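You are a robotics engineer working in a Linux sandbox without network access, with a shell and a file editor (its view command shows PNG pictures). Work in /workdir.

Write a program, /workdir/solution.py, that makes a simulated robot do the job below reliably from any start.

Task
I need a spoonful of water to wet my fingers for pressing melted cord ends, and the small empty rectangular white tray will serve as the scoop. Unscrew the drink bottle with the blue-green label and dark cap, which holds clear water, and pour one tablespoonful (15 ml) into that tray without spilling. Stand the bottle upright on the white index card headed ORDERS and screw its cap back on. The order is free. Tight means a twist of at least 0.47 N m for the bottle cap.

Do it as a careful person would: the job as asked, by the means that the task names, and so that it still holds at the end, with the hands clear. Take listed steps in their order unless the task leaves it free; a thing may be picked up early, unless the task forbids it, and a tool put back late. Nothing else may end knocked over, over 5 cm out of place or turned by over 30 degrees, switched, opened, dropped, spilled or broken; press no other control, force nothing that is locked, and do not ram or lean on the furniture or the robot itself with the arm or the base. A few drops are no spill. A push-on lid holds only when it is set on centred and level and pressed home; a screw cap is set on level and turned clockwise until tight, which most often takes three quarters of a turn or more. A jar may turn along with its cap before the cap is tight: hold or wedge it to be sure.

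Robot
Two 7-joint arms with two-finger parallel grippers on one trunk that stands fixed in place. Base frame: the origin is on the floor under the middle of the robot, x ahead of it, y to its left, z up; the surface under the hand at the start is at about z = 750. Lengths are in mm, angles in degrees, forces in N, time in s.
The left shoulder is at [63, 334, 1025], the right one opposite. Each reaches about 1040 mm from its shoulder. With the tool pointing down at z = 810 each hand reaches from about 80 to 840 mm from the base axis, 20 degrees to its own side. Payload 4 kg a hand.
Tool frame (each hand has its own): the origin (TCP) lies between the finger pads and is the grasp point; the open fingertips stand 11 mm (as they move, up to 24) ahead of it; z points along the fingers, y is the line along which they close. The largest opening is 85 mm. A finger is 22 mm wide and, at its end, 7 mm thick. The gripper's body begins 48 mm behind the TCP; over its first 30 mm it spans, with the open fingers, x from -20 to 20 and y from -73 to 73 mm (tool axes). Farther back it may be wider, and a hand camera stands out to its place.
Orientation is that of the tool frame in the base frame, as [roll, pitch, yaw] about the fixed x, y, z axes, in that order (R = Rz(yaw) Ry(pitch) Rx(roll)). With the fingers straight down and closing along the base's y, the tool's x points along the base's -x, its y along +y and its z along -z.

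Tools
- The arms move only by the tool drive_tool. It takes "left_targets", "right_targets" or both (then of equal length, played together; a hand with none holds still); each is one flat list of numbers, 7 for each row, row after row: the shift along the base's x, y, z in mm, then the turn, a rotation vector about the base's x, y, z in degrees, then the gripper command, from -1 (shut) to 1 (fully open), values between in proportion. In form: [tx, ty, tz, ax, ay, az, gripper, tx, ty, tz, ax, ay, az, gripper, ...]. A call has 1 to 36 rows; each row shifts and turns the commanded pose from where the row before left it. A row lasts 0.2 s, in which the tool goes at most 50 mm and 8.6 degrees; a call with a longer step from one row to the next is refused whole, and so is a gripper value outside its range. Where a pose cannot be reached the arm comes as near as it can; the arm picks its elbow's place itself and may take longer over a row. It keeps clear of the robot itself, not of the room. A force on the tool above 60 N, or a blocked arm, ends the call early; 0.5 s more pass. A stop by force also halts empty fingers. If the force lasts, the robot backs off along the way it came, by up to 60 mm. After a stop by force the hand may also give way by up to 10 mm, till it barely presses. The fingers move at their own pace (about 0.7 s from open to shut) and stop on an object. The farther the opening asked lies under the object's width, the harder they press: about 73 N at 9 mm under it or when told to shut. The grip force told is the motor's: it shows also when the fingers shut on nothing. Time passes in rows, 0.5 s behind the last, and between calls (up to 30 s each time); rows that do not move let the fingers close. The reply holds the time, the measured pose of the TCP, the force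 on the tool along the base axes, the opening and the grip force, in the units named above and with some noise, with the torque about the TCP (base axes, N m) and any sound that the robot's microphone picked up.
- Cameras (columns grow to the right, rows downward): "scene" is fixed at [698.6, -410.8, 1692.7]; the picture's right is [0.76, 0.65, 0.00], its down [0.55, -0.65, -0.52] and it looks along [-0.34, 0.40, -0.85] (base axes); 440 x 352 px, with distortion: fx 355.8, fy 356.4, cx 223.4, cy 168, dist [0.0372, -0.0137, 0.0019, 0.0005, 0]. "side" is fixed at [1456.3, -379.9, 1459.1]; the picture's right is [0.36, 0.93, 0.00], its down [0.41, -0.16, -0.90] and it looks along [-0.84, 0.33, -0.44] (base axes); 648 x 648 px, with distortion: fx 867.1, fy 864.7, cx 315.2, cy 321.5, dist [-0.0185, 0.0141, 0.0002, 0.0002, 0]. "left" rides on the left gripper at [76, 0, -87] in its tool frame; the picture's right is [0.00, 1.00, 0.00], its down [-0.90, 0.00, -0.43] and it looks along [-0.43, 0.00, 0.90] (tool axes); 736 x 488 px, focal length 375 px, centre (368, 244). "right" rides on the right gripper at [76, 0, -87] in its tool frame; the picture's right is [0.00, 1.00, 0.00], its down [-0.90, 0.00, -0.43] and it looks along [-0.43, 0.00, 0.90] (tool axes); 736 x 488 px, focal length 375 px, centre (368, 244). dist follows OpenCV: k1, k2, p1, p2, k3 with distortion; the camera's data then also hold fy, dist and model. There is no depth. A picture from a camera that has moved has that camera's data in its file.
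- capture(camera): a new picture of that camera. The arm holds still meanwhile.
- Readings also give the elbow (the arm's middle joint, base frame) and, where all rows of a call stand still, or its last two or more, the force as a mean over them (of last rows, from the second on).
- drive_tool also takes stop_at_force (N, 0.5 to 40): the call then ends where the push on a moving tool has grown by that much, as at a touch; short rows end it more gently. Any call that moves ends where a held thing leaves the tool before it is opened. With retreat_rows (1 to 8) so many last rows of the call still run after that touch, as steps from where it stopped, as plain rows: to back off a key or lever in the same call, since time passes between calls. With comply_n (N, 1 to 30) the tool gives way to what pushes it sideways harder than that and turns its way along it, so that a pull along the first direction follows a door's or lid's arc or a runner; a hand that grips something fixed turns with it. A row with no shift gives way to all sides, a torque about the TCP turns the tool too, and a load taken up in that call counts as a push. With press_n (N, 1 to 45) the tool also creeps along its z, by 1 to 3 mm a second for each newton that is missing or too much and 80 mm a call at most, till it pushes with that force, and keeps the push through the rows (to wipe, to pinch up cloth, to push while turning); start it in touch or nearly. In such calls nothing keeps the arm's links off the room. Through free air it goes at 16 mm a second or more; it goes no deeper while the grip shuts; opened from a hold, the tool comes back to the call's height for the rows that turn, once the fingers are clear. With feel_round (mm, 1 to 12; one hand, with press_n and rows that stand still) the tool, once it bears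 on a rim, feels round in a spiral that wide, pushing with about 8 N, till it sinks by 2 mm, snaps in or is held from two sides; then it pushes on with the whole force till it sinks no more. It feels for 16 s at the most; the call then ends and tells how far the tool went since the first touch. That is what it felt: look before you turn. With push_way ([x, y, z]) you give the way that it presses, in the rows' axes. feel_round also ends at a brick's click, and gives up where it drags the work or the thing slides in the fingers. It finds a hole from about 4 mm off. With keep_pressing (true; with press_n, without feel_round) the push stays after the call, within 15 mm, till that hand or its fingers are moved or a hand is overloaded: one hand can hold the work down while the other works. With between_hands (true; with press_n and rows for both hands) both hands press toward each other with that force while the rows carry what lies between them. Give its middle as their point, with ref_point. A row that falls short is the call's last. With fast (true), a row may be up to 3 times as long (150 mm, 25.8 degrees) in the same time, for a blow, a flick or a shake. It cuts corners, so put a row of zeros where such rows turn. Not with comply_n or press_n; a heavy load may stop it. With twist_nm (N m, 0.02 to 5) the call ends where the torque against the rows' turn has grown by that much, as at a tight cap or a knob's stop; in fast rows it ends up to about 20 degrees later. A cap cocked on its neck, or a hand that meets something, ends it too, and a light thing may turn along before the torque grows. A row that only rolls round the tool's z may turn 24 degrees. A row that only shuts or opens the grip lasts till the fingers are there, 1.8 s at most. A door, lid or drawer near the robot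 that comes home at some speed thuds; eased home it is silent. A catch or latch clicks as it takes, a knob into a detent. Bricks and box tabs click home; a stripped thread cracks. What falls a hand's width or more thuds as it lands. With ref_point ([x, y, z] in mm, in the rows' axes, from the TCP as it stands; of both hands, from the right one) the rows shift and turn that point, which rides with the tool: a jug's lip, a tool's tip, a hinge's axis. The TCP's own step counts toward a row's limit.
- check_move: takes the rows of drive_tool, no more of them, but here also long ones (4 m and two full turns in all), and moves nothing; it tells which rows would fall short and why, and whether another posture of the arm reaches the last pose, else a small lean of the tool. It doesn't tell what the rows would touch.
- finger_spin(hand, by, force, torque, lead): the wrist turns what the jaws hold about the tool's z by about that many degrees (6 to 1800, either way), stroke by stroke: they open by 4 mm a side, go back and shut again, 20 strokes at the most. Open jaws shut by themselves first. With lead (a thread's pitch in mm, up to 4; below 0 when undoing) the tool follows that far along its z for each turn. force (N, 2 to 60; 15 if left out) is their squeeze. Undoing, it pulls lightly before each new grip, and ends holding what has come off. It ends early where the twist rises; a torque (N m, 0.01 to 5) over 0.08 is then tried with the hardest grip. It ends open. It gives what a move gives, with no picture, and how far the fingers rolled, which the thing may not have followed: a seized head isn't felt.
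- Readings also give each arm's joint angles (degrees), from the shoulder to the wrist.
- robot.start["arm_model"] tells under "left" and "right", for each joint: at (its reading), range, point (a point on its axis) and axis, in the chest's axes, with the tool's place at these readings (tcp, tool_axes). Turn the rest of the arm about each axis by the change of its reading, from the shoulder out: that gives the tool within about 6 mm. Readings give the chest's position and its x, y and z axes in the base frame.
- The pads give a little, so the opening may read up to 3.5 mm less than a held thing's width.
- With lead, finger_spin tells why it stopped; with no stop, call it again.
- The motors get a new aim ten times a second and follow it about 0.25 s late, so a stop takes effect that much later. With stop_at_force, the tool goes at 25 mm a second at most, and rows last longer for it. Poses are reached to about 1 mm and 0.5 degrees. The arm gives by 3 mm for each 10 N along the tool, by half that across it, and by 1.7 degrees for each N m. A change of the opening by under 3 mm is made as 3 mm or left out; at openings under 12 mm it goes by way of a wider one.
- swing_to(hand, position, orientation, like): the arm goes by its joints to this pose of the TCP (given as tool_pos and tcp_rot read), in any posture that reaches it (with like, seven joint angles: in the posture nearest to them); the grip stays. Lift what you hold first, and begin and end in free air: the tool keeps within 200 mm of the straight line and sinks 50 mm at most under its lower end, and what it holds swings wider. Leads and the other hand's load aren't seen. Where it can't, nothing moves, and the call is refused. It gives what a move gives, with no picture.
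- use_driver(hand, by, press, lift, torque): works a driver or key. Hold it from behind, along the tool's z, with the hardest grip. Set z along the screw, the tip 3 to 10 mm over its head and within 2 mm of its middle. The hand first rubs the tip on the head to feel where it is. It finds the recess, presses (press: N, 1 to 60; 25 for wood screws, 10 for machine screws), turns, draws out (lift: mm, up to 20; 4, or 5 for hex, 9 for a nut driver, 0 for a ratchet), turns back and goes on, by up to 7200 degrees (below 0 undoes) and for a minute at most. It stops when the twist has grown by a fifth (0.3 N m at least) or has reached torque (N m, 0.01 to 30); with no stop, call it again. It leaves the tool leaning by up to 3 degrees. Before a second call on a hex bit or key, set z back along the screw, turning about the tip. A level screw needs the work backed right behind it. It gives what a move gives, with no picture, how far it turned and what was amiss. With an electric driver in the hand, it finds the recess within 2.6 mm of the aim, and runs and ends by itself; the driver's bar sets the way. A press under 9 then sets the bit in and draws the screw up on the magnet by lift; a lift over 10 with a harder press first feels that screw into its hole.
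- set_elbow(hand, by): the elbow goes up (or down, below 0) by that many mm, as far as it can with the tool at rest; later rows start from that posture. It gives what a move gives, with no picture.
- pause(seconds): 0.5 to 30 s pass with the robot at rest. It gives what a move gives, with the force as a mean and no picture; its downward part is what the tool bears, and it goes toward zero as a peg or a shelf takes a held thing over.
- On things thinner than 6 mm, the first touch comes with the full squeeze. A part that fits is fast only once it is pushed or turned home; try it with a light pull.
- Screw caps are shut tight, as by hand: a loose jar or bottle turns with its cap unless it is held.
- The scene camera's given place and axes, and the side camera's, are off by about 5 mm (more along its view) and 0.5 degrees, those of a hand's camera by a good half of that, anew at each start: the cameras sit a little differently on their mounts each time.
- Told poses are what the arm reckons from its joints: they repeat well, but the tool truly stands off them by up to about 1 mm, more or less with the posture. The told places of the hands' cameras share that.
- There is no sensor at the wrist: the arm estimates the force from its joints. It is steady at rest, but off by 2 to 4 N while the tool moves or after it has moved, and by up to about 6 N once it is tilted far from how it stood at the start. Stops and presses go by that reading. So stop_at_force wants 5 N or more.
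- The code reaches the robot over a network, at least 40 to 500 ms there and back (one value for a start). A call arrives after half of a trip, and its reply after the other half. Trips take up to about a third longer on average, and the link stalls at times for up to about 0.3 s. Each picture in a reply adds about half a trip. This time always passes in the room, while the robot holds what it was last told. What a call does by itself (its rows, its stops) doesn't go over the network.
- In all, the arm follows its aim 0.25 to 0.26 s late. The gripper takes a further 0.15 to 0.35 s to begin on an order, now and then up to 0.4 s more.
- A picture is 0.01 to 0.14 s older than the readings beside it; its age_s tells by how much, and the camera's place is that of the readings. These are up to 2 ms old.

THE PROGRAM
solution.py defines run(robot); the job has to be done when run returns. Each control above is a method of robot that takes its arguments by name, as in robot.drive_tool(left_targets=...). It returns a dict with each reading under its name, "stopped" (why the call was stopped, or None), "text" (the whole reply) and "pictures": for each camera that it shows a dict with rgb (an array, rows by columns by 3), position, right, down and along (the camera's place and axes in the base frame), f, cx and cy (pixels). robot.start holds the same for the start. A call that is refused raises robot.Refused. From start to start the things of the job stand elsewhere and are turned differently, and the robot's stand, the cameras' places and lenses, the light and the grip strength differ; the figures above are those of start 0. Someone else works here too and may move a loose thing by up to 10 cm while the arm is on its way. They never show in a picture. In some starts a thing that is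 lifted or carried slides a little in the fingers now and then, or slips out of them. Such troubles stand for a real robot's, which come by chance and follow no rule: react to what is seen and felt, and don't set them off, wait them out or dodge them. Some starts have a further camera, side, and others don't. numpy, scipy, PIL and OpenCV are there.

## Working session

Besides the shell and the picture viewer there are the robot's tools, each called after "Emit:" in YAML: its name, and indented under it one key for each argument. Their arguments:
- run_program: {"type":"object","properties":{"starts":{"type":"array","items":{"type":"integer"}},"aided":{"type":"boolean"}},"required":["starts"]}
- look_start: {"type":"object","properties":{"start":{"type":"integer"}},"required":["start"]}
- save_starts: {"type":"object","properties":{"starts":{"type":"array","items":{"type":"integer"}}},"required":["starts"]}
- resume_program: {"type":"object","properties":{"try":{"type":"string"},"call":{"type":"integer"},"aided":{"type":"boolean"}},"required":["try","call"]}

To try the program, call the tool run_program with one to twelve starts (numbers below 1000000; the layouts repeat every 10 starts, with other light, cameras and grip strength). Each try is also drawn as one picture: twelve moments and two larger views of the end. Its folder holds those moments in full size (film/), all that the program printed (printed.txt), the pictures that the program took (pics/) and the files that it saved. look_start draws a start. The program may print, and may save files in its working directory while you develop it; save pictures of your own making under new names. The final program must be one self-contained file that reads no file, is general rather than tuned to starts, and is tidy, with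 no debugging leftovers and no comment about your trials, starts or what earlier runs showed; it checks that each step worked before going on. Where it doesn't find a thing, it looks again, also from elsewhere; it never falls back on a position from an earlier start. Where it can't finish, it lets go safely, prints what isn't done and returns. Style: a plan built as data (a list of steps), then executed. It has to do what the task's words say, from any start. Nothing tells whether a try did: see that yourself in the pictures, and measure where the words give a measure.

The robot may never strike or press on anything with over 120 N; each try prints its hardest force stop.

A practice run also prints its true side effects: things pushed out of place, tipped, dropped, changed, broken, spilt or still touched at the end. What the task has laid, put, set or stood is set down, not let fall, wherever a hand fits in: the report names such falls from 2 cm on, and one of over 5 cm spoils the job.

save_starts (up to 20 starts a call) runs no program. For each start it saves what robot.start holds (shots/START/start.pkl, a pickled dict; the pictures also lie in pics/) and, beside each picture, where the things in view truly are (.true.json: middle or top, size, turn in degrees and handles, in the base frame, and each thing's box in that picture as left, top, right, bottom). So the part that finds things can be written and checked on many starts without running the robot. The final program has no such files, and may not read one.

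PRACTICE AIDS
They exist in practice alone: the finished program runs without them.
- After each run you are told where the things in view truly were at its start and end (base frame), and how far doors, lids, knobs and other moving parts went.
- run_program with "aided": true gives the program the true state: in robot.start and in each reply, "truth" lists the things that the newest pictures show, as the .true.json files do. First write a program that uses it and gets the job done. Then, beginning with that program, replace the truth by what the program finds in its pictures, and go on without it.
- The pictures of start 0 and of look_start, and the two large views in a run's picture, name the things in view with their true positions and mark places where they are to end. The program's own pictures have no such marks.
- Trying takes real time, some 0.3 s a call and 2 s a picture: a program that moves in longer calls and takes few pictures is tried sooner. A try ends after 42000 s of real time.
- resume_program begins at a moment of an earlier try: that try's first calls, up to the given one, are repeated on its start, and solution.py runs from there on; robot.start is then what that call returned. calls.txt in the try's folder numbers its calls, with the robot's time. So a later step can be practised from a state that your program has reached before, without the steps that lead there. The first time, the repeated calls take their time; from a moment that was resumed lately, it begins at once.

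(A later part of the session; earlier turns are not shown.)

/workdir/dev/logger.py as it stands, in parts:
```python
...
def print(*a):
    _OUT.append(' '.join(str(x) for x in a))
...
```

```bash
cd /workdir && grep -n "^class Hands" -A190 solution.py; grep -n -E "^(CAP_|LOW_LIFT|LEG|GRIP_|TIGHT|HOLD)" solution.py; grep -n "def reach_for_cap" -A25 solution.py; grep -n "def lift_for" -A10 solution.py
```

```text
835:class Hands:
836-    """The robot's controls, in terms of poses: (position, axes) of a tool."""
837-
838-    def __init__(self, robot):
839-        self.robot = robot
840-        self.state = robot.start
841-        chest = np.array(robot.start["chest position"])
842-        self.arms = {hand: ArmModel(robot.start["arm_model"][hand], chest) for hand in HANDS}
843-        self.aim = {hand: self.pose(hand) for hand in HANDS}
844-        self.opening = {hand: OPEN for hand in HANDS}
845-        self.camera_error = {hand: np.zeros(6) for hand in HANDS}
846-
847-    def call(self, name, **arguments):
848-        try:
849-            reply = getattr(self.robot, name)(**arguments)
850-        except self.robot.Refused as refusal:
851-            raise Failed(f"{name} was refused: {refusal}") from refusal
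852-        if "left_tool_pos" in reply:
853-            self.state = reply
854-        return reply
855-
856-    def read(self, hand, name):
857-        return np.array(self.state[f"{hand}_{name}"], float)
858-
859-    def pose(self, hand):
860-        return self.read(hand, "tool_pos"), Rotation.from_euler("xyz", self.read(hand, "tcp_rot"), True).as_matrix()
861-
862-    def look(self, hand):
863-        return View(self.call("capture", camera=hand)["pictures"][hand], self.camera_error[hand])
864-
865-    def rows(self, hand, poses):
866-        rows, last = [], self.aim[hand]
867-        for pose in poses:
868-            rows += [*(pose[0] - last[0]), *turn_between(last[1], pose[1]), 2 * self.opening[hand] / OPEN - 1]
869-            last = pose
870-        return [float(value) for value in rows]
871-
872-    def follow(self, hand, poses, **options):
873-        """Go through the poses, one in each row. Returns why the hand stopped early, or None."""
874-        for first in range(0, len(poses), MOST_ROWS):
875-            part = poses[first:first + MOST_ROWS]
876-            stopped = self.call("drive_tool", **{f"{hand}_targets": self.rows(hand, part)}, **options)["stopped"]
877-            here, goal = self.pose(hand), part[-1]
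878-            astray = np.linalg.norm(here[0] - goal[0]) > 12 or np.linalg.norm(turn_between(here[1], goal[1])) > 5
879-            self.aim[hand] = here if stopped or astray or "press_n" in options else goal
880-            if stopped or astray:
881-                return stopped or "it fell short"
882-        return None
883-
884-    def can_follow(self, hand, poses):
885-        return "short" not in self.call("check_move", **{f"{hand}_targets": self.rows(hand, poses)})["text"]
886-
887-    def line(self, hand, pose, speed):
888-        """Rows to pose at a peak speed in mm a row."""
889-        start = self.aim[hand]
890-        effort = max(np.linalg.norm(pose[0] - start[0]) / speed,
891-                     np.linalg.norm(turn_between(start[1], pose[1])) / min(8, speed / 4))
892-        return blend(start, pose, smooth(int(1.6 * effort) + 1)) + [pose]
893-
894-    def go(self, hand, pose, speed=45.0, opening=None):
895-        if opening is not None:
896-            self.opening[hand] = opening
897-        stopped = self.follow(hand, self.line(hand, pose, speed))
898-        if stopped:
899-            raise Failed(f"the {hand} hand did not get to {np.round(pose[0])}: {stopped}")
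900-
901-    def bear(self, hand, poses, speed):
902-        """Carry something through the poses, in straight lines. Tells whether nothing stopped the hand."""
903-        return not any(self.follow(hand, self.line(hand, pose, speed)) for pose in poses)
904-
905-    def shift(self, hand, by, speed=45.0):
906-        self.go(hand, (self.aim[hand][0] + by, self.aim[hand][1]), speed)
907-
908-    def trim(self, hand, pose):
909-        """Take out what is left between the hand and pose."""
910-        for _ in range(3):
911-            here, aim = self.pose(hand), self.aim[hand]
912-            miss, twist = pose[0] - here[0], turn_between(here[1], pose[1])
913-            if np.linalg.norm(miss) < 0.6 and np.linalg.norm(twist) < 0.35:
914-                return
915-            self.follow(hand, blend(aim, (aim[0] + 0.8 * miss, turn(0.8 * twist) @ aim[1]), [0.5, 1, 1]))
916-
917-    def lower(self, hand, by, force=6.0):
918-        """Sink by at most so much; tells whether something was met."""
919-        position, axes = self.aim[hand]
920-        steps = np.linspace(0, by, int(by / 1.5) + 2)[1:]
921-        return bool(self.follow(hand, [(position - UP * s, axes) for s in steps], stop_at_force=force))
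922-
923-    def grip(self, hand, opening):
924-        self.opening[hand] = opening
925-        self.follow(hand, [self.aim[hand]] * 4)
926-
927-    def swing(self, hand, pose, joints=None):
928-        joints = self.arms[hand].posture(pose) if joints is None else joints
929-        if joints is None:
930-            raise Failed(f"{np.round(pose[0])} is out of the {hand} arm's reach")
931-        stopped = self.call("swing_to", hand=hand, position=pose[0].tolist(), like=joints.tolist(),
932-                            orientation=Rotation.from_matrix(pose[1]).as_euler("xyz", True).tolist())["stopped"]
933-        self.aim[hand] = self.pose(hand)
934-        if stopped:
935-            raise Failed(f"the {hand} arm did not get to {np.round(pose[0])}: {stopped}")
936-        self.go(hand, pose)
937-
938-    def travel(self, hand, pose):
939-        """Go to a pose high over the table: straight where the joints allow it, else by a swing."""
940-        arm, path = self.arms[hand], self.line(hand, pose, 45.0)
941-        if arm.track(path[::3] + [pose], self.read(hand, "joint angles")) < 10 or self.follow(hand, path):
942-            self.swing(hand, pose)
943-
944-    def spin(self, hand, **arguments):
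945-        reply = self.call("finger_spin", hand=hand, **arguments)
946-        self.aim[hand] = self.pose(hand)
947-        return reply["stopped"] or ""
948-
949-
950-# ---------------------------------------------------------------- dosing
951-
952-# Drops that cling to the bottle's wall are missing from its level, but do not reach the tray.
953-SPOONFUL, CLINGING = 15.0, 0.6
954-TO_POUR, SHORT_BY, OVER_BY, BRIM_FULL = SPOONFUL + CLINGING, 1.0, 4.0, 215.0
955-REST_TILT, ML_TO_WET_FLOOR = 84.5, 16.3
956-
957-
958-def known_median(values, otherwise):
959-    known = values[np.isfinite(values)]
960-    return np.median(known) if len(known) else otherwise
961-
962-
963-class Flow:
964-    """Reckons what the sips have given. A sip's yield grows steeply with its tilt past an onset.
965-    The water in the bottle tells the onset roughly, each grip shifts it a little, and each
966-    measurement narrows the belief in it."""
967-
968-    STEEPNESS, DEGREES_PER_ML = 0.6, 0.035
969-
970-    def __init__(self, in_bottle):
971-        offsets = np.arange(-5, 5, 0.02)
972-        self.onsets = 89.9 - 0.047 * (in_bottle - 189) + offsets
973-        self.belief_by_gauge = (1 + (offsets / 0.25) ** 2) ** -1.5
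974-        self.belief = self.for_any_grip(self.belief_by_gauge)
975-        self.totals = np.zeros(len(offsets))
976-        self.gauged = self.seen = 0.0
977-
978-    @staticmethod
979-    def for_any_grip(weights):
980-        return ndimage.gaussian_filter1d(weights, 10)
981-
982-    @property
983-    def poured(self):
984-        return max(self.totals[np.argmax(self.belief)], self.seen)
985-
986-    def tilt_for(self, amount, k):
987-        return self.onsets[k] + self.DEGREES_PER_ML * self.totals[k] + self.STEEPNESS * np.log(amount)
988-
989-    def next_tilt(self):
990-        """The tilt of the next sip, or None when it is time to gauge the bottle. Whatever the puddle
991-        seems to show, the sips stay a little short of what the gauge alone says is missing."""
992-        best, expected = np.argmax(self.belief), np.argmax(self.belief_by_gauge)
993-        missing = TO_POUR - self.poured
994-        allowed = self.gauged + 0.9 * (TO_POUR - self.gauged) - self.totals[expected]
995-        if min(missing, allowed) < 0.8:
996-            return None
997-        amount = min(missing, max(0.6 * missing, 2.5), 1.5 + self.totals[best], 4.0)
998-        return min(self.tilt_for(amount, best), self.tilt_for(allowed, expected))
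999-
1000-    def agreement(self, amount, doubt):
1001-        return (1 + ((self.totals - amount) / (2 * doubt)) ** 2) ** -2.5
1002-
1003-    def sipped(self, tilt):
1004-        self.totals += np.minimum(np.exp((tilt - self.tilt_for(1.0, slice(None))) / self.STEEPNESS), 40)
1005-
1006-    def saw(self, share):
1007-        """Take in the share of the tray's floor that has got wet since the last gauging."""
1008-        self.seen = max(self.seen, self.gauged + ML_TO_WET_FLOOR * share)
1009-        self.belief = self.belief * self.agreement(self.seen, 0.4 + 0.06 * self.seen)
1010-
1011-    def gauge(self, amount, steady):
1012-        """Take in how much is missing from the bottle. It tells of the onset only if the grip was steady."""
1013-        if steady:
1014-            self.belief_by_gauge *= self.for_any_grip(self.agreement(amount, 0.5))
1015-        self.belief = self.for_any_grip(self.belief_by_gauge)
1016-        self.gauged = self.seen = self.totals[:] = max(amount, 0.0)
1017-
1018-
1019-# ---------------------------------------------------------------- the job
1020-
1021-HOLD_OPENINGS, HOLD_FORCES = (61.5, 60.2, 59.0, 58.0, 57.0), (21.0, 30.0, 38.0)
1022-CAP_GRIP_HEIGHT, CAP_PICK_HEIGHT, LEAST_CAP_REACH = 211.0, 23.0, 12.0
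1023-CAP_CLEAR_OPENING, CAP_CARRY_OPENING, CAP_FIRM_OPENING = 62.0, 35.0, 26.0
1024-GAUGE_BACKS, LAST_LOOK_BACK = (STAND_OFF, 130.0, 100.0), 55.0
1025-THREAD_LEAD, TIGHT_TORQUE = 3.0, 0.75
22:CAP_HEIGHT, CAP_TOP, CAP_RADIUS = 15.0, 207.0, 20.5
609:GRIP_HEIGHT, GRIP_PITCH, STAND_OFF, SWING_RISE = 80.0, 8.0, 160.0, 240.0
1021:HOLD_OPENINGS, HOLD_FORCES = (61.5, 60.2, 59.0, 58.0, 57.0), (21.0, 30.0, 38.0)
1022:CAP_GRIP_HEIGHT, CAP_PICK_HEIGHT, LEAST_CAP_REACH = 211.0, 23.0, 12.0
1023:CAP_CLEAR_OPENING, CAP_CARRY_OPENING, CAP_FIRM_OPENING = 62.0, 35.0, 26.0
1028:CAP_SPOTS = table_grid((390, -450), (570, -40), 15).reshape(-1, 3)
1267:    def reach_for_cap(self, hand):
1268-        """Put the open fingers round the cap; tells whether the bottle stayed where it was."""
1269-        hands = self.hands
1270-        facing = hands.arms[hand].facing(self.bottle)
1271-        hands.go(hand, from_above(self.bottle, CAP_TOP + 42, facing), 30, CAP_CLEAR_OPENING)
1272-        if not self.bottle_is_still_there(hand):
1273-            return False
1274-        hands.go(hand, from_above(self.bottle, CAP_GRIP_HEIGHT, facing), 10)
1275-        hands.trim(hand, from_above(self.bottle, CAP_GRIP_HEIGHT, facing))
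1276-        return True
1277-
1278-    def holds_cap(self, hand):
1279-        return abs(self.hands.read(hand, "width") - 2 * CAP_RADIUS) < 4 and self.hands.read(hand, "gripper_force") > 8
1280-
1281-    def unscrew(self):
1282-        hands = self.hands
1283-        for force in HOLD_FORCES:
1284-            if hands.read("left", "gripper_force") < force - 4:
1285-                self.squeeze(force)
1286-            if self.reach_for_cap("right"):
1287-                outcome = hands.spin("right", by=-720, force=30, torque=2.0, lead=-THREAD_LEAD)
1288-                if "come off" in outcome and self.holds_cap("right"):
1289-                    hands.opening["right"], self.cap = 0.0, self.bottle
1290-                    return
1291-                hands.grip("right", CAP_CLEAR_OPENING)
1292-            self.locate_bottle("right")
1140:    def lift_for(self, spot):
1141-        """How high the bottle is carried to a spot: low, so that it stays on its foot if it slips out."""
1142-        is_free = self.room_at(np.linspace(self.bottle, spot, 40)).min() > BOTTLE_RADIUS + 15
1143-        return LOW_LIFT if is_free else LOW_LIFT + TRAY_HEIGHT
1144-
1145-    def rise(self, hand):
1146-        """Go straight up to the height for travel. The aim is taken afresh there, as a push may have shifted it."""
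1147-        hands = self.hands
1148-        for _ in range(4):
1149-            position, axes = hands.aim[hand]
1150-            if position[2] > TABLE + TRAVEL_HEIGHT - 15:
```

```bash
cd /workdir && tail -32 runs/024_start120/solution.py; echo ------; cat dev/carry_exp.py; echo -----; python3 tmp/verify.py 026 | sed 's/.*depths//' | awk '{print gsub(/\|/,"|")}' | tr '\n' ' '; for s in 153 157 158; do echo; echo $s; tail -95 runs/033_start$s/calls.txt | awk '{printf "%s:%s ", $1,substr($4,1,1)}'; done; head -3 runs/033_start156/calls.txt
```

```text
import numpy as np
def run(robot):
    def show(tag,r):
        T={t['name']:t for t in r.get('truth',[]) if 'centre' in t and t['centre'][0]<800}
        b=T.get('sports drink bottle',{}); c=T.get('index card',{})
        print(tag,'%.1f'%r['t'],r['left_tool_pos'],r['left_width'],r['left_gripper_force'],np.round(r['left_wrist_force'],1),b.get('centre'),b.get('tilt'),b.get('yaw'),c.get('centre'),c.get('tilt'))
    show('s',robot.start)
    g=2*35/85-1
    show('down',robot.drive_tool(left_targets=[0,0,-1,0,0,0,g]*2+[0,0,0,0,0,0,g]*2))
    g=2*62/85-1
    show('open',robot.drive_tool(left_targets=[0,0,0,0,0,0,g]*4))
    show('up',robot.drive_tool(left_targets=[0,0,10,0,0,0,g]*5+[0,0,0,0,0,0,g]*4))
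------

def _exp(self):
    H=self.hands
    def tr(tag):
        r=H.call('capture',camera='left'); T={t['name']:t for t in r['truth'] if 'centre' in t and t['centre'][0]<800}; P=H.pose('left')
        if 'sports drink bottle' not in T: return print(tag,'unseen')
        b=T['sports drink bottle']; c=T.get('index card',{'centre':[0,0,0],'tilt':0})
        print(tag,np.round((np.array(b['centre'])-P[0])@P[1]).astype(int),'T%d'%b['tilt'],'z%.1f'%(P[0][2]-TABLE) if tag=='low' else '','F%.0f'%H.read('left','wrist_force')[2] if tag=='low' else '','c%d/%d'%(c['centre'][2]-750,c['tilt']) if c['tilt'] else '')
        return np.array(b['centre'][:2])
    self.park('right'); spots=[self.card[:2].copy(),self.card[:2]+[20,-135]]
    self.locate_bottle('left')
    for k in range(40):
        to=spots[k%2]; var='ABCD'[k//2%4] if k%2==0 else '-'
        f=H.arms['left'].facing(self.bottle); H.go('left',from_above(self.bottle,CAP_TOP+42,f),30,CAP_CLEAR_OPENING); H.go('left',from_above(self.bottle,CAP_GRIP_HEIGHT,f),10)
        H.grip('left',35); H.shift('left',12*UP,10); print('\n',k,var)
        try:
            H.go('left',from_above(to,CAP_GRIP_HEIGHT+12,H.arms['left'].facing(to)),25 if var=='A' else 12)
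            if var=='D': H.go('left',from_above(to,CAP_GRIP_HEIGHT+2,H.arms['left'].facing(to)),4)
            else: H.lower('left',26)
            if var=='C': H.shift('left',-2*UP,3)
            if var!='-': tr('low')
        except Failed as e: print('SLIP'); tr('slip')
        if var in 'BC': H.grip('left',46); tr('ajar')
        H.grip('left',CAP_CLEAR_OPENING)
        if var!='-': tr('open')
        H.shift('left',45*UP,15); b=tr('up')
        if b is None or np.linalg.norm(b-to)>8: H.call('pause',seconds=2); b=tr('later')
        self.bottle=to if b is None else b
PLAN[:]=PLAN[:1]+[('exp',_exp,Job.survey)]
-----
1 1 1 1 1 1 1 1 1 1 1 1 
153
181:d 182:c 183:d 184:d 185:d 186:c 187:d 188:d 189:d 190:c 191:d 192:c 193:d 194:f 195:d 196:d 197:d 198:d 199:d 200:d 201:s 202:d 203:c 204:d 205:c 206:d 207:c 208:d 209:d 210:d 211:d 212:d 213:c 214:d 215:c 216:d 217:c 218:d 219:c 220:d 221:c 222:d 223:c 224:d 225:c 226:d 227:c 228:d 229:c 230:d 231:c 232:d 233:c 234:d 235:c 236:d 237:c 238:d 239:c 240:d 241:c 242:d 243:c 244:d 245:d 246:d 247:d 248:d 249:c 250:d 251:c 252:d 253:c 254:d 255:d 256:d 257:d 258:d 259:c 260:d 261:c 262:d 263:c 264:d 265:c 266:d 267:d 268:d 269:d 270:d 271:c 272:d 273:c 274:d 275:d 
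157
192:d 193:d 194:s 195:d 196:c 197:d 198:c 199:d 200:c 201:d 202:d 203:d 204:d 205:d 206:c 207:d 208:c 209:d 210:c 211:d 212:c 213:d 214:c 215:d 216:c 217:d 218:c 219:d 220:c 221:d 222:c 223:d 224:c 225:d 226:c 227:d 228:c 229:d 230:c 231:d 232:c 233:d 234:c 235:d 236:c 237:d 238:c 239:d 240:d 241:d 242:d 243:d 244:c 245:d 246:c 247:d 248:c 249:d 250:d 251:c 252:d 253:c 254:d 255:c 256:d 257:c 258:d 259:c 260:d 261:d 262:d 263:d 264:d 265:c 266:d 267:c 268:d 269:c 270:d 271:d 272:c 273:d 274:c 275:d 276:c 277:d 278:d 279:d 280:d 281:d 282:c 283:d 284:c 285:d 286:d 
158
187:c 188:d 189:d 190:d 191:c 192:d 193:c 194:d 195:d 196:f 197:d 198:d 199:d 200:d 201:d 202:d 203:s 204:d 205:c 206:d 207:c 208:d 209:c 210:d 211:d 212:d 213:d 214:d 215:c 216:d 217:c 218:d 219:c 220:d 221:c 222:d 223:c 224:d 225:c 226:d 227:c 228:d 229:c 230:d 231:c 232:d 233:c 234:d 235:c 236:d 237:c 238:d 239:c 240:d 241:c 242:d 243:c 244:d 245:c 246:d 247:c 248:d 249:c 250:d 251:d 252:d 253:d 254:d 255:c 256:d 257:c 258:d 259:c 260:d 261:d 262:d 263:d 264:d 265:c 266:d 267:c 268:d 269:c 270:d 271:c 272:d 273:d 274:d 275:d 276:d 277:c 278:d 279:c 280:d 281:d 1 7.9 s swing_to
2 8.9 s drive_tool
3 9.1 s capture
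```

```bash
cd /workdir && cat > dev/skid.py <<'EOF'
import numpy as np
from scipy.spatial.transform import Rotation
class X:
    def __init__(s,robot):
        s.r=robot; s.st=robot.start; s.aim=np.array(s.st['left_tool_pos']); s.g=35; s.T={}; s.see(s.st)
        s.R=Rotation.from_euler('xyz',s.st['left_tcp_rot'],True).as_matrix()
    def see(s,r):
        s.st=r
        for t in r.get('truth',[]):
            if 'centre' in t and t['centre'][0]<800: s.T[t['name']]=t
    def pos(s): return np.array(s.st['left_tool_pos'])
    def rows(s,steps,**k):
        G=2*s.g/85-1
        r=s.r.drive_tool(left_targets=[float(v) for d in steps for v in (*d,0,0,0,G)],**k); s.see(r)
        s.aim=s.pos() if r['stopped'] or 'press_n' in k else s.aim+np.sum(steps,0)
        return r['stopped']
    def go(s,p,v):
        d=np.array(p)-s.aim; n=min(34,int(1.6*np.linalg.norm(d)/v)+1); f=np.diff(0.5-0.5*np.cos(np.linspace(0,np.pi,n+1)))
        return s.rows([d*x for x in f]+[d*0])
    def by(s,d,v): return s.go(s.aim+d,v)
    def grip(s,g,n=4): s.g=g; return s.rows([np.zeros(3)]*n)
    def lower(s,by,f=6): n=int(by/1.5)+1; return s.rows([np.array([0,0,-by/n])]*n,stop_at_force=f)
    def bottle(s): return np.array(s.T['sports drink bottle']['centre'])
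    def show(s,tag,force=False):
        b=s.T['sports drink bottle']; c=s.T.get('index card',{'tilt':0}); d=(s.bottle()-s.pos())@s.R
        print('%s(%d,%d z%d t%d%s%s)'%(tag,round(d[0]),round(d[1]),b['centre'][2]-850,b['tilt'],' c%d'%c['tilt'] if c['tilt'] else '',' F%.0f Z%.1f'%(s.st['left_wrist_force'][2],s.pos()[2]-750) if force else ''),end=' ')
    def fetch(s,to,lift=12):
        b=s.bottle(); s.go([b[0],b[1],750+249],25); s.go([b[0],b[1],961],10); s.grip(35); s.by([0,0,lift],10)
        return s.go([to[0],to[1],961+lift],10)
    def finish(s):
        s.by([0,0,45],15); s.see(s.r.capture(camera='left')); s.show('up'); print()
def A(x):
    x.lower(26); x.show('low',1); x.by([0,0,-2],3); x.show('pr',1); x.grip(62); x.show('open',1); x.finish()
EOF
cat dev/skid.py > solution.py; cat >> solution.py <<'EOF'
def run(robot):
    x=X(robot); card=x.pos()[:2]; x.show('start',1); A(x)
    for k in range(12):
        on=k<7
        print('card' if on else 'table',end=' ')
        if x.fetch(card if on else card+[100,-70]): print('stopped',end=' ')
        A(x)
EOF
```

```text
(no output)
```

Emit:
resume_program:
  try: "033_start156"
  call: 201
  aided: true

```text
start 156: the program crashed; ended at 464 s after 5 calls; force stops 0; side effects: none; picture: runs/034_start156/film.png
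truly, at the start (base frame, mm): sports drink bottle middle [496.0, 129.0, 852.0], turned 72.0 degrees; bead tray middle [282.0, -16.0, 759.0], turned 3.0 degrees; index card middle [310.0, 253.0, 751.0], turned -27.0 degrees; bottle cap middle [496.0, 129.0, 950.0], turned 72.0 degrees; paracord offcut middle [516.0, 476.0, 752.0]; shaker lid middle [627.0, 185.0, 831.0], turned -52.0 degrees; pepper dial middle [626.0, 186.0, 830.0], turned to 90.0 degrees (shut 0.0, open 90.0); shaker lid middle [656.0, 148.0, 831.0], turned -70.0 degrees; salt dial middle [657.0, 148.0, 830.0], turned to 0.0 degrees (shut 0.0, open 90.0); left sunglasses arm middle [696.0, -24.0, 773.0], turned to -0.0 degrees (shut 0.0, open 82.0); paracord middle [580.0, 103.0, 753.0]; green plunger middle [645.0, 612.0, 756.0], slid to -0.0 (shut 0.0, open 4.0); right sunglasses arm middle [711.0, -144.0, 773.0], turned to 0.0 degrees (shut 0.0, open 90.0); cord lock middle [655.0, 608.0, 756.0], turned -115.0 degrees; pepper shaker middle [627.0, 185.0, 791.0], turned -52.0 degrees; salt shaker middle [656.0, 148.0, 791.0], turned -70.0 degrees
truly, at the end (base frame, mm): sports drink bottle middle [291.0, 211.0, 854.0], turned 72.0 degrees; bead tray middle [282.0, -16.0, 759.0], turned 3.0 degrees; index card middle [310.0, 253.0, 753.0], turned -27.0 degrees; bottle cap middle [289.0, 206.0, 951.0], turned -12.0 degrees; shaker lid middle [627.0, 185.0, 831.0], turned -52.0 degrees; pepper dial middle [626.0, 186.0, 830.0], turned to 90.0 degrees (shut 0.0, open 90.0); pepper shaker middle [627.0, 185.0, 791.0], turned -52.0 degrees; paracord offcut middle [516.0, 476.0, 752.0]; paracord middle [580.0, 103.0, 753.0]; shaker lid middle [656.0, 148.0, 831.0], turned -70.0 degrees; salt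 dial middle [657.0, 148.0, 830.0], turned to 0.0 degrees (shut 0.0, open 90.0); paracord offcut middle [521.0, -506.0, 752.0]; paracord middle [603.0, -365.0, 753.0]; salt shaker middle [656.0, 148.0, 791.0], turned -70.0 degrees
truly, parts that move: pepper dial turns from 0 (shut) to 90 (open) degrees: 90 at the start, 90 to 90 on the way, 90 at the end; salt dial turns from 0 (shut) to 90 (open) degrees: 0 at the start, 0 to 0 on the way, 0 at the end; left sunglasses arm turns from 0 (shut) to 82 (open) degrees: -0 at the start, -0 to -0 on the way, -0 at the end; green plunger slides from 0 (shut) to 4 (open) mm: -0 at the start, -0 to -0 on the way, -0 at the end; right sunglasses arm turns from 0 (shut) to 90 (open) degrees: 0 at the start, 0 to 0 on the way, 0 at the end
start(-1,0 z13 t0 F-3 Z222.6) low(-2,1 z5 t0 F-2 Z214.2) pr(-1,1 z4 t0 F3 Z214.0) open(-5,26 z8 t9 F0 Z214.0) Traceback (most recent call last):
  File "<frozen runpy>", line 203, in _run_module_as_main
  File "<frozen runpy>", line 88, in _run_code
  File "solution.py", line 35, in run
    x=X(robot); card=x.pos()[:2]; x.show('start',1); A(x)
                                                     ~^^^
  File "solution.py", line 33, in A
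    x.lower(26); x.show('low',1); x.by([0,0,-2],3); x.show('pr',1); x.grip(62); x.show('open',1); x.finish()
                                                                                                  ~~~~~~~~^^
  File "solution.py", line 31, in finish
    s.by([0,0,45],15); s.see(s.r.capture(camera='left')); s.show('up'); print()
                                                          ~~~~~~^^^^^^
  File "solution.py", line 25, in show
    b=s.T['sports drink bottle']; c=s.T.get('index card',{'tilt':0}); d=(s.bottle()-s.pos())@s.R
                                                                                    ~~~~~^^
  File "solution.py", line 11, in pos
    def pos(s): return np.array(s.st['left_tool_pos'])
                                ~~~~^^^^^^^^^^^^^^^^^
KeyError: 'left_tool_pos'
```

```bash
cd /workdir && sed -i "s/^        s.st=r$/        if 'left_tool_pos' in r: s.st=r/" dev/skid.py && cat dev/skid.py > solution.py; cat >> solution.py <<'EOF'
def run(robot):
    x=X(robot); card=x.pos()[:2]; x.show('start',1); A(x)
    for k in range(12):
        on=k<7
        print('card' if on else 'table',end=' ')
        if x.fetch(card if on else card+[100,-70]): print('stopped',end=' ')
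        A(x)
EOF
grep -n "s.st=r" solution.py
```

```text
5:        s.r=robot; s.st=robot.start; s.aim=np.array(s.st['left_tool_pos']); s.g=35; s.T={}; s.see(s.st)
8:        if 'left_tool_pos' in r: s.st=r
```

Emit:
resume_program:
  try: "033_start156"
  call: 201
  aided: true

```text
start 156: the program ran to its end; ended at 665 s after 125 calls; force stops 0; side effects: none; picture: runs/035_start156/film.png
truly, at the start (base frame, mm): sports drink bottle middle [496.0, 129.0, 852.0], turned 72.0 degrees; bead tray middle [282.0, -16.0, 759.0], turned 3.0 degrees; index card middle [310.0, 253.0, 751.0], turned -27.0 degrees; bottle cap middle [496.0, 129.0, 950.0], turned 72.0 degrees; paracord offcut middle [516.0, 476.0, 752.0]; shaker lid middle [627.0, 185.0, 831.0], turned -52.0 degrees; pepper dial middle [626.0, 186.0, 830.0], turned to 90.0 degrees (shut 0.0, open 90.0); shaker lid middle [656.0, 148.0, 831.0], turned -70.0 degrees; salt dial middle [657.0, 148.0, 830.0], turned to 0.0 degrees (shut 0.0, open 90.0); left sunglasses arm middle [696.0, -24.0, 773.0], turned to -0.0 degrees (shut 0.0, open 82.0); paracord middle [580.0, 103.0, 753.0]; green plunger middle [645.0, 612.0, 756.0], slid to -0.0 (shut 0.0, open 4.0); right sunglasses arm middle [711.0, -144.0, 773.0], turned to 0.0 degrees (shut 0.0, open 90.0); cord lock middle [655.0, 608.0, 756.0], turned -115.0 degrees; pepper shaker middle [627.0, 185.0, 791.0], turned -52.0 degrees; salt shaker middle [656.0, 148.0, 791.0], turned -70.0 degrees
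truly, at the end (base frame, mm): sports drink bottle middle [412.0, 182.0, 852.0], turned 73.0 degrees; bead tray middle [282.0, -16.0, 759.0], turned 3.0 degrees; index card middle [310.0, 253.0, 751.0], turned -27.0 degrees; bottle cap middle [412.0, 182.0, 950.0], turned -12.0 degrees; shaker lid middle [627.0, 185.0, 831.0], turned -52.0 degrees; pepper dial middle [626.0, 186.0, 830.0], turned to 90.0 degrees (shut 0.0, open 90.0); shaker lid middle [656.0, 148.0, 831.0], turned -70.0 degrees; salt dial middle [657.0, 148.0, 830.0], turned to 0.0 degrees (shut 0.0, open 90.0); pepper shaker middle [627.0, 185.0, 791.0], turned -52.0 degrees; paracord middle [580.0, 103.0, 753.0]; salt shaker middle [656.0, 148.0, 791.0], turned -70.0 degrees; paracord offcut middle [516.0, 476.0, 752.0]; paracord offcut middle [521.0, -506.0, 752.0]; paracord middle [603.0, -365.0, 753.0]; left sunglasses arm middle [696.0, -24.0, 773.0], turned to -0.0 degrees (shut 0.0, open 82.0)
truly, parts that move: pepper dial turns from 0 (shut) to 90 (open) degrees: 90 at the start, 90 to 90 on the way, 90 at the end; salt dial turns from 0 (shut) to 90 (open) degrees: 0 at the start, 0 to 0 on the way, 0 at the end; left sunglasses arm turns from 0 (shut) to 82 (open) degrees: -0 at the start, -0 to -0 on the way, -0 at the end; green plunger slides from 0 (shut) to 4 (open) mm: -0 at the start, -0 to -0 on the way, -0 at the end; right sunglasses arm turns from 0 (shut) to 90 (open) degrees: 0 at the start, 0 to 0 on the way, 0 at the end
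start(-1,1 z13 t0 F-3 Z222.6) low(-1,1 z5 t0 F-2 Z214.2) pr(0,1 z4 t0 F3 Z214.0) open(-4,26 z8 t9 F0 Z214.0) up(-7,45 z4 t3 c3) 
card low(2,-3 z5 t2 F-3 Z212.4) pr(2,-3 z5 t2 F4 Z212.2) open(2,-6 z4 t0 F0 Z212.3) up(3,-7 z4 t0) 
card low(0,-1 z4 t0 F-1 Z224.0) pr(0,-1 z4 t0 F4 Z223.7) open(-1,-1 z4 t0 F0 Z223.9) up(-1,-1 z4 t0) 
card low(0,0 z4 t0 F-2 Z211.4) pr(0,0 z4 t0 F2 Z211.1) open(0,-1 z4 t0 F0 Z211.3) up(1,-1 z4 t0) 
card low(0,0 z4 t0 F-2 Z211.1) pr(1,0 z4 t0 F3 Z210.9) open(0,0 z4 t0 F2 Z211.1) up(0,0 z4 t0) 
card low(0,-1 z4 t0 F-1 Z210.8) pr(0,-1 z4 t0 F4 Z210.6) open(0,-1 z4 t0 F1 Z210.7) up(0,-1 z4 t0) 
card low(-1,0 z4 t0 F-3 Z223.2) pr(-1,0 z4 t0 F2 Z223.2) open(-1,0 z4 t0 F0 Z223.2) up(-1,0 z4 t0) 
card low(0,-1 z4 t0 F-2 Z210.9) pr(0,-1 z4 t0 F2 Z210.7) open(0,-1 z4 t0 F0 Z210.8) up(1,-1 z4 t0) 
table low(1,0 z2 t0 F-1 Z208.3) pr(1,0 z2 t0 F2 Z208.4) open(0,0 z2 t0 F0 Z208.3) up(1,0 z2 t0) 
table low(0,0 z2 t0 F-1 Z211.1) pr(1,0 z2 t0 F2 Z210.9) open(1,-1 z2 t0 F-1 Z211.1) up(1,-1 z2 t0) 
table low(0,-1 z2 t0 F-1 Z210.9) pr(0,0 z2 t0 F3 Z210.8) open(0,-1 z2 t0 F0 Z210.9) up(1,-1 z2 t0) 
table low(1,0 z2 t0 F-2 Z211.4) pr(1,0 z2 t0 F2 Z211.2) open(0,0 z2 t0 F0 Z211.5) up(0,-1 z2 t0) 
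table low(1,0 z2 t0 F-1 Z210.8) pr(1,0 z2 t0 F2 Z210.7) open(1,0 z2 t0 F0 Z210.8) up(2,0 z2 t0)
```

```bash
cd /workdir && cat >> dev/skid.py <<'EOF'
def wrench(x,tag):
    x.see(x.r.pause(seconds=0.6)); print('%s F%s M%s w%.1f g%.0f'%(tag,np.round(np.array(x.st['left_wrist_force'])@x.R,1),np.round(np.array(x.st['left_moment'])@x.R,2),x.st['left_width'],x.st['left_gripper_force']),end=' '); x.show(''); print()
EOF
cat dev/skid.py > solution.py; cat >> solution.py <<'EOF'
def run(robot):
    x=X(robot); card=x.pos()[:2]; wrench(x,'start')
    x.lower(26); x.by([0,0,-2],3); wrench(x,'down')
    for g in (39,43,35,43,35,43,62):
        x.grip(g); wrench(x,'g%d'%g)
    x.finish()
    x.fetch(card); wrench(x,'again'); x.lower(26); x.by([0,0,-2],3); wrench(x,'down'); x.grip(62); wrench(x,'open')
EOF
```

```text
(no output)
```

Emit:
resume_program:
  try: "033_start156"
  call: 201
  aided: true

```text
start 156: the program ran to its end; ended at 504 s after 31 calls; force stops 0; side effects: none; picture: runs/036_start156/film.png
truly, at the start (base frame, mm): sports drink bottle middle [496.0, 129.0, 852.0], turned 72.0 degrees; bead tray middle [282.0, -16.0, 759.0], turned 3.0 degrees; index card middle [310.0, 253.0, 751.0], turned -27.0 degrees; bottle cap middle [496.0, 129.0, 950.0], turned 72.0 degrees; paracord offcut middle [516.0, 476.0, 752.0]; shaker lid middle [627.0, 185.0, 831.0], turned -52.0 degrees; pepper dial middle [626.0, 186.0, 830.0], turned to 90.0 degrees (shut 0.0, open 90.0); shaker lid middle [656.0, 148.0, 831.0], turned -70.0 degrees; salt dial middle [657.0, 148.0, 830.0], turned to 0.0 degrees (shut 0.0, open 90.0); left sunglasses arm middle [696.0, -24.0, 773.0], turned to -0.0 degrees (shut 0.0, open 82.0); paracord middle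 [580.0, 103.0, 753.0]; green plunger middle [645.0, 612.0, 756.0], slid to -0.0 (shut 0.0, open 4.0); right sunglasses arm middle [711.0, -144.0, 773.0], turned to 0.0 degrees (shut 0.0, open 90.0); cord lock middle [655.0, 608.0, 756.0], turned -115.0 degrees; pepper shaker middle [627.0, 185.0, 791.0], turned -52.0 degrees; salt shaker middle [656.0, 148.0, 791.0], turned -70.0 degrees
truly, at the end (base frame, mm): sports drink bottle middle [312.0, 253.0, 854.0], turned 72.0 degrees; bead tray middle [282.0, -16.0, 759.0], turned 3.0 degrees; index card middle [310.0, 253.0, 751.0], turned -27.0 degrees; bottle cap middle [312.0, 253.0, 952.0], turned -13.0 degrees; shaker lid middle [627.0, 185.0, 831.0], turned -52.0 degrees; pepper dial middle [626.0, 186.0, 830.0], turned to 90.0 degrees (shut 0.0, open 90.0); pepper shaker middle [627.0, 185.0, 791.0], turned -52.0 degrees; paracord offcut middle [516.0, 476.0, 752.0]; paracord middle [580.0, 103.0, 753.0]; shaker lid middle [656.0, 148.0, 831.0], turned -70.0 degrees; salt dial middle [657.0, 148.0, 830.0], turned to 0.0 degrees (shut 0.0, open 90.0); salt shaker middle [656.0, 148.0, 791.0], turned -70.0 degrees; paracord offcut middle [521.0, -506.0, 752.0]; paracord middle [603.0, -365.0, 753.0]
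truly, parts that move: pepper dial turns from 0 (shut) to 90 (open) degrees: 90 at the start, 90 to 90 on the way, 90 at the end; salt dial turns from 0 (shut) to 90 (open) degrees: 0 at the start, 0 to 0 on the way, 0 at the end; left sunglasses arm turns from 0 (shut) to 82 (open) degrees: -0 at the start, -0 to -0 on the way, -0 at the end; green plunger slides from 0 (shut) to 4 (open) mm: -0 at the start, -0 to -0 on the way, -0 at the end; right sunglasses arm turns from 0 (shut) to 90 (open) degrees: 0 at the start, 0 to 0 on the way, 0 at the end
start F[-0.5 -2.   2.9] M[-0.3   0.09 -0.01] w40.3 g41 (-1,1 z13 t0) 
down F[ 0.8 -1.5 -1.6] M[-0.45 -0.08 -0.12] w40.3 g41 (-1,1 z4 t1) 
g39 F[-1.9 -2.  -0.5] M[-0.43  0.27 -0.11] w41.1 g19 (-3,5 z6 t3) 
g43 F[-2.  -2.  -0.3] M[-0.45  0.26 -0.11] w43.2 g0 (-3,5 z6 t3) 
g35 F[-2.1 -2.  -3. ] M[-0.43  0.22 -0.11] w41.1 g42 (-3,5 z6 t3) 
g43 F[-2.6 -0.5 -0.2] M[-0.25  0.34 -0.12] w42.9 g0 (-3,5 z6 t3) 
g35 F[-2.2 -0.4 -0.5] M[-0.23  0.35 -0.15] w41.1 g41 (-2,5 z6 t3) 
g43 F[-2.2 -0.3 -0.6] M[-0.23  0.33 -0.15] w43.7 g1 (-2,5 z5 t3) 
g62 F[-2.2 -0.7 -0.4] M[-0.24  0.32 -0.14] w62.4 g0 (-3,11 z4 t0) 
up(-3,10 z4 t0) 
again F[-0.4  0.   1.4] M[-0.11  0.01 -0.12] w40.3 g41 (1,-1 z16 t0) 
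down F[-1.8 -2.2 -2.4] M[-0.34  0.35 -0.06] w40.3 g41 (1,-1 z4 t0) 
open F[-2.2 -2.3  0.5] M[-0.41  0.41 -0.03] w61.9 g0 (1,-1 z4 t0)
```

```bash
cd /workdir; cat dev/skid.py > solution.py; cat >> solution.py <<'EOF'
def run(robot):
    x=X(robot); card=x.pos()[:2]; x.show('start',1)
    x.lower(26); x.show('low',1); x.by([0,0,-5],3); x.show('pr',1)
    for g in (39,43,62):
        x.grip(g); x.show('g%d'%g,1)
    x.finish()
EOF
```

```text
(no output)
```

Emit:
resume_program:
  try: "033_start156"
  call: 201
  aided: true

```text
start 156: the program ran to its end; ended at 467 s after 7 calls; force stops 0; side effects: none; picture: runs/037_start156/film.png
truly, at the start (base frame, mm): sports drink bottle middle [496.0, 129.0, 852.0], turned 72.0 degrees; bead tray middle [282.0, -16.0, 759.0], turned 3.0 degrees; index card middle [310.0, 253.0, 751.0], turned -27.0 degrees; bottle cap middle [496.0, 129.0, 950.0], turned 72.0 degrees; paracord offcut middle [516.0, 476.0, 752.0]; shaker lid middle [627.0, 185.0, 831.0], turned -52.0 degrees; pepper dial middle [626.0, 186.0, 830.0], turned to 90.0 degrees (shut 0.0, open 90.0); shaker lid middle [656.0, 148.0, 831.0], turned -70.0 degrees; salt dial middle [657.0, 148.0, 830.0], turned to 0.0 degrees (shut 0.0, open 90.0); left sunglasses arm middle [696.0, -24.0, 773.0], turned to -0.0 degrees (shut 0.0, open 82.0); paracord middle [580.0, 103.0, 753.0]; green plunger middle [645.0, 612.0, 756.0], slid to -0.0 (shut 0.0, open 4.0); right sunglasses arm middle [711.0, -144.0, 773.0], turned to 0.0 degrees (shut 0.0, open 90.0); cord lock middle [655.0, 608.0, 756.0], turned -115.0 degrees; pepper shaker middle [627.0, 185.0, 791.0], turned -52.0 degrees; salt shaker middle [656.0, 148.0, 791.0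], turned -70.0 degrees
truly, at the end (base frame, mm): sports drink bottle middle [306.0, 241.0, 854.0], turned 72.0 degrees; bead tray middle [282.0, -16.0, 759.0], turned 3.0 degrees; index card middle [310.0, 253.0, 751.0], turned -27.0 degrees; bottle cap middle [306.0, 241.0, 952.0], turned -12.0 degrees; shaker lid middle [627.0, 185.0, 831.0], turned -52.0 degrees; pepper dial middle [626.0, 186.0, 830.0], turned to 90.0 degrees (shut 0.0, open 90.0); pepper shaker middle [627.0, 185.0, 791.0], turned -52.0 degrees; paracord offcut middle [516.0, 476.0, 752.0]; paracord middle [580.0, 103.0, 753.0]; shaker lid middle [656.0, 148.0, 831.0], turned -70.0 degrees; salt dial middle [657.0, 148.0, 830.0], turned to 0.0 degrees (shut 0.0, open 90.0); paracord offcut middle [521.0, -506.0, 752.0]; paracord middle [603.0, -365.0, 753.0]; salt shaker middle [656.0, 148.0, 791.0], turned -70.0 degrees
truly, parts that move: pepper dial turns from 0 (shut) to 90 (open) degrees: 90 at the start, 90 to 90 on the way, 90 at the end; salt dial turns from 0 (shut) to 90 (open) degrees: 0 at the start, 0 to 0 on the way, 0 at the end; left sunglasses arm turns from 0 (shut) to 82 (open) degrees: -0 at the start, -0 to -0 on the way, -0 at the end; green plunger slides from 0 (shut) to 4 (open) mm: -0 at the start, -0 to -0 on the way, -0 at the end; right sunglasses arm turns from 0 (shut) to 90 (open) degrees: 0 at the start, 0 to 0 on the way, 0 at the end
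start(-1,1 z13 t0 F-3 Z222.6) low(-1,1 z5 t0 F-2 Z214.2) pr(-1,0 z4 t0 F9 Z213.9) g39(-2,6 z6 t4 F-0 Z213.8) g43(-2,6 z6 t3 F-0 Z213.8) g62(-3,11 z4 t0 F-0 Z213.8) up(-2,12 z4 t0)
```

Emit:
resume_program:
  try: "033_start157"
  call: 238
  aided: true

```text
start 157: the program ran to its end; ended at 581 s after 7 calls; force stops 0; side effects: none; picture: runs/038_start157/film.png
truly, at the start (base frame, mm): sports drink bottle middle [540.0, 141.0, 852.0], turned 52.0 degrees; bead tray middle [378.0, 26.0, 759.0], turned 139.0 degrees; index card middle [415.0, 443.0, 751.0], turned -133.0 degrees; bottle cap middle [540.0, 141.0, 950.0], turned 52.0 degrees; paracord middle [630.0, 153.0, 753.0]; shaker lid middle [677.0, 235.0, 831.0], turned -52.0 degrees; pepper dial middle [676.0, 236.0, 830.0], turned to 90.0 degrees (shut 0.0, open 90.0); shaker lid middle [706.0, 198.0, 831.0], turned -70.0 degrees; salt dial middle [707.0, 198.0, 830.0], turned to 0.0 degrees (shut 0.0, open 90.0)
truly, at the end (base frame, mm): sports drink bottle middle [414.0, 442.0, 854.0], turned 110.0 degrees; bead tray middle [378.0, 26.0, 759.0], turned 139.0 degrees; index card middle [415.0, 443.0, 751.0], turned -133.0 degrees; bottle cap middle [414.0, 442.0, 952.0], turned 6.0 degrees; paracord offcut middle [566.0, 526.0, 752.0]; shaker lid middle [677.0, 235.0, 831.0], turned -52.0 degrees; pepper dial middle [676.0, 236.0, 830.0], turned to 90.0 degrees (shut 0.0, open 90.0); pepper shaker middle [677.0, 235.0, 791.0], turned -52.0 degrees; paracord offcut middle [571.0, -456.0, 752.0]; shaker lid middle [706.0, 198.0, 831.0], turned -70.0 degrees; salt dial middle [707.0, 198.0, 830.0], turned to 0.0 degrees (shut 0.0, open 90.0); salt shaker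 middle [706.0, 198.0, 791.0], turned -70.0 degrees; paracord middle [630.0, 153.0, 753.0]
truly, parts that move: pepper dial turns from 0 (shut) to 90 (open) degrees: 90 at the start, 90 to 90 on the way, 90 at the end; salt dial turns from 0 (shut) to 90 (open) degrees: 0 at the start, 0 to 0 on the way, 0 at the end; left sunglasses arm turns from 0 (shut) to 82 (open) degrees: -0 at the start, -0 to -0 on the way, -0 at the end; right sunglasses arm turns from 0 (shut) to 90 (open) degrees: 0 at the start, 0 to 0 on the way, 0 at the end; gas lever slides from 0 (shut) to 3 (open) mm: -0 at the start, -0 to -0 on the way, -0 at the end; green plunger slides from 0 (shut) to 4 (open) mm: -0 at the start, -0 to -0 on the way, -0 at the end
start(-1,2 z14 t1 F-2 Z222.8) low(-2,1 z5 t1 F0 Z213.7) pr(-1,2 z4 t1 F10 Z213.6) g39(-1,2 z4 t1 F2 Z213.6) g43(-1,2 z4 t0 F1 Z213.3) g62(-2,1 z4 t0 F1 Z213.3) up(-1,2 z4 t0)
```

```bash
cd /workdir && head -2 runs/022_start120/calls.txt; tail -6 runs/022_start120/calls.txt; tail -4 runs/025_start77/calls.txt; grep -n -E " (36[0-4]|41[89]|42[0-2])\.[0-9] s" runs/021_start120/calls.txt runs/021_start77/calls.txt | head -30; cat dev/skid.py > solution.py; cat >> solution.py <<'EOF'
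def run(robot):
    x=X(robot); card=x.pos()[:2]; x.show('start',1)
    if x.pos()[2]>750+217: x.lower(26); x.show('low',1)
    x.by([0,0,-2],3); x.show('pr',1)
    for g in (39,43,62):
        x.grip(g); x.show('g%d'%g,1)
    x.finish()
EOF
```

```text
1 8.6 s swing_to
2 9.6 s drive_tool
293 360.2 s drive_tool
294 360.3 s capture
295 363.1 s drive_tool
296 365.0 s drive_tool
297 365.8 s drive_tool
298 366.6 s drive_tool
257 421.1 s drive_tool
258 422.8 s drive_tool
259 425.5 s drive_tool
260 428.2 s drive_tool
runs/021_start120/calls.txt:293:293 360.2 s drive_tool
runs/021_start120/calls.txt:294:294 360.3 s capture
runs/021_start120/calls.txt:295:295 363.1 s drive_tool
runs/021_start77/calls.txt:215:215 360.2 s drive_tool
runs/021_start77/calls.txt:216:216 360.6 s capture
runs/021_start77/calls.txt:217:217 364.4 s drive_tool
runs/021_start77/calls.txt:218:218 364.8 s capture
runs/021_start77/calls.txt:257:257 421.1 s drive_tool
```

Emit:
resume_program:
  try: "033_start153"
  call: 243
  aided: true

```text
start 153: the program ran to its end; ended at 534 s after 7 calls; force stops 0; side effects: none; picture: runs/039_start153/film.png
truly, at the start (base frame, mm): sports drink bottle middle [490.0, -19.0, 852.0], turned 40.0 degrees; bead tray middle [295.0, -270.0, 759.0], turned 64.0 degrees; index card middle [370.0, 280.0, 751.0], turned -89.0 degrees; bottle cap middle [490.0, -19.0, 950.0], turned 40.0 degrees; shaker lid middle [627.0, 185.0, 831.0], turned -52.0 degrees; pepper dial middle [626.0, 186.0, 830.0], turned to 90.0 degrees (shut 0.0, open 90.0); shaker lid middle [656.0, 148.0, 831.0], turned -70.0 degrees; salt dial middle [657.0, 148.0, 830.0], turned to 0.0 degrees (shut 0.0, open 90.0); pepper shaker middle [627.0, 185.0, 791.0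], turned -52.0 degrees; paracord middle [580.0, 103.0, 753.0]; salt shaker middle [656.0, 148.0, 791.0], turned -70.0 degrees
truly, at the end (base frame, mm): sports drink bottle middle [362.0, 247.0, 854.0], turned 83.0 degrees; bead tray middle [295.0, -270.0, 759.0], turned 64.0 degrees; index card middle [370.0, 279.0, 751.0], turned -89.0 degrees; bottle cap middle [362.0, 247.0, 952.0], turned -23.0 degrees; shaker lid middle [627.0, 185.0, 831.0], turned -52.0 degrees; pepper dial middle [626.0, 186.0, 830.0], turned to 90.0 degrees (shut 0.0, open 90.0); pepper shaker middle [627.0, 185.0, 791.0], turned -52.0 degrees; paracord offcut middle [516.0, 476.0, 752.0]; shaker lid middle [656.0, 148.0, 831.0], turned -70.0 degrees; salt dial middle [657.0, 148.0, 830.0], turned to 0.0 degrees (shut 0.0, open 90.0); paracord middle [580.0, 103.0, 753.0]; salt shaker middle [656.0, 148.0, 791.0], turned -70.0 degrees; paracord offcut middle [521.0, -506.0, 752.0]; paracord middle [603.0, -365.0, 753.0]
truly, parts that move: pepper dial turns from 0 (shut) to 90 (open) degrees: 90 at the start, 90 to 90 on the way, 90 at the end; salt dial turns from 0 (shut) to 90 (open) degrees: 0 at the start, 0 to 0 on the way, 0 at the end; right sunglasses arm turns from 0 (shut) to 90 (open) degrees: 0 at the start, 0 to 0 on the way, 0 at the end; left sunglasses arm turns from 0 (shut) to 82 (open) degrees: -0 at the start, -0 to -0 on the way, -0 at the end; spark wheel turns from 0 (shut) to 360 (open) degrees: 0 at the start, 0 to 0 on the way, 0 at the end
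start(-1,-1 z13 t1 F-2 Z222.7) low(-1,0 z5 t1 F-2 Z214.0) pr(-1,0 z4 t0 F2 Z214.0) g39(-2,0 z4 t0 F-0 Z214.0) g43(-3,0 z4 t0 F-1 Z213.9) g62(-2,17 z6 t4 F-2 Z213.3) up(-4,33 z4 t0)
```

Emit:
resume_program:
  try: "033_start158"
  call: 249
  aided: true

```text
start 158: the program ran to its end; ended at 650 s after 7 calls; force stops 0; side effects: none; picture: runs/040_start158/film.png
truly, at the start (base frame, mm): sports drink bottle middle [542.0, -49.0, 852.0], turned 158.0 degrees; bead tray middle [333.0, -198.0, 759.0], turned -173.0 degrees; index card middle [459.0, 321.0, 751.0], turned -60.0 degrees; bottle cap middle [542.0, -49.0, 950.0], turned 158.0 degrees
truly, at the end (base frame, mm): sports drink bottle middle [456.0, 329.0, 854.0], turned -178.0 degrees; bead tray middle [333.0, -198.0, 759.0], turned -173.0 degrees; index card middle [459.0, 321.0, 751.0], turned -60.0 degrees; bottle cap middle [456.0, 329.0, 952.0], turned 98.0 degrees; paracord offcut middle [566.0, 426.0, 752.0]; shaker lid middle [677.0, 135.0, 831.0], turned -52.0 degrees; pepper dial middle [676.0, 136.0, 830.0], turned to 90.0 degrees (shut 0.0, open 90.0); pepper shaker middle [677.0, 135.0, 791.0], turned -52.0 degrees; shaker lid middle [706.0, 98.0, 831.0], turned -70.0 degrees; salt dial middle [707.0, 98.0, 830.0], turned to 0.0 degrees (shut 0.0, open 90.0); salt shaker middle [706.0, 98.0, 791.0], turned -70.0 degrees; paracord middle [630.0, 53.0, 753.0]; paracord offcut middle [571.0, -556.0, 752.0]; paracord middle [653.0, -415.0, 753.0]
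truly, parts that move: pepper dial turns from 0 (shut) to 90 (open) degrees: 90 at the start, 90 to 90 on the way, 90 at the end; salt dial turns from 0 (shut) to 90 (open) degrees: 0 at the start, 0 to 0 on the way, 0 at the end; left sunglasses arm turns from 0 (shut) to 82 (open) degrees: -0 at the start, -0 to -0 on the way, -0 at the end; right sunglasses arm turns from 0 (shut) to 90 (open) degrees: 0 at the start, 0 to 0 on the way, 0 at the end; green plunger slides from 0 (shut) to 4 (open) mm: -0 at the start, -0 to -0 on the way, -0 at the end
start(2,-1 z13 t0 F0 Z222.6) low(1,0 z4 t0 F1 Z214.4) pr(1,0 z4 t0 F6 Z214.3) g39(0,-6 z6 t3 F4 Z214.2) g43(0,-6 z5 t3 F3 Z214.2) g62(-1,-11 z4 t0 F3 Z214.2) up(0,-12 z4 t0)
```

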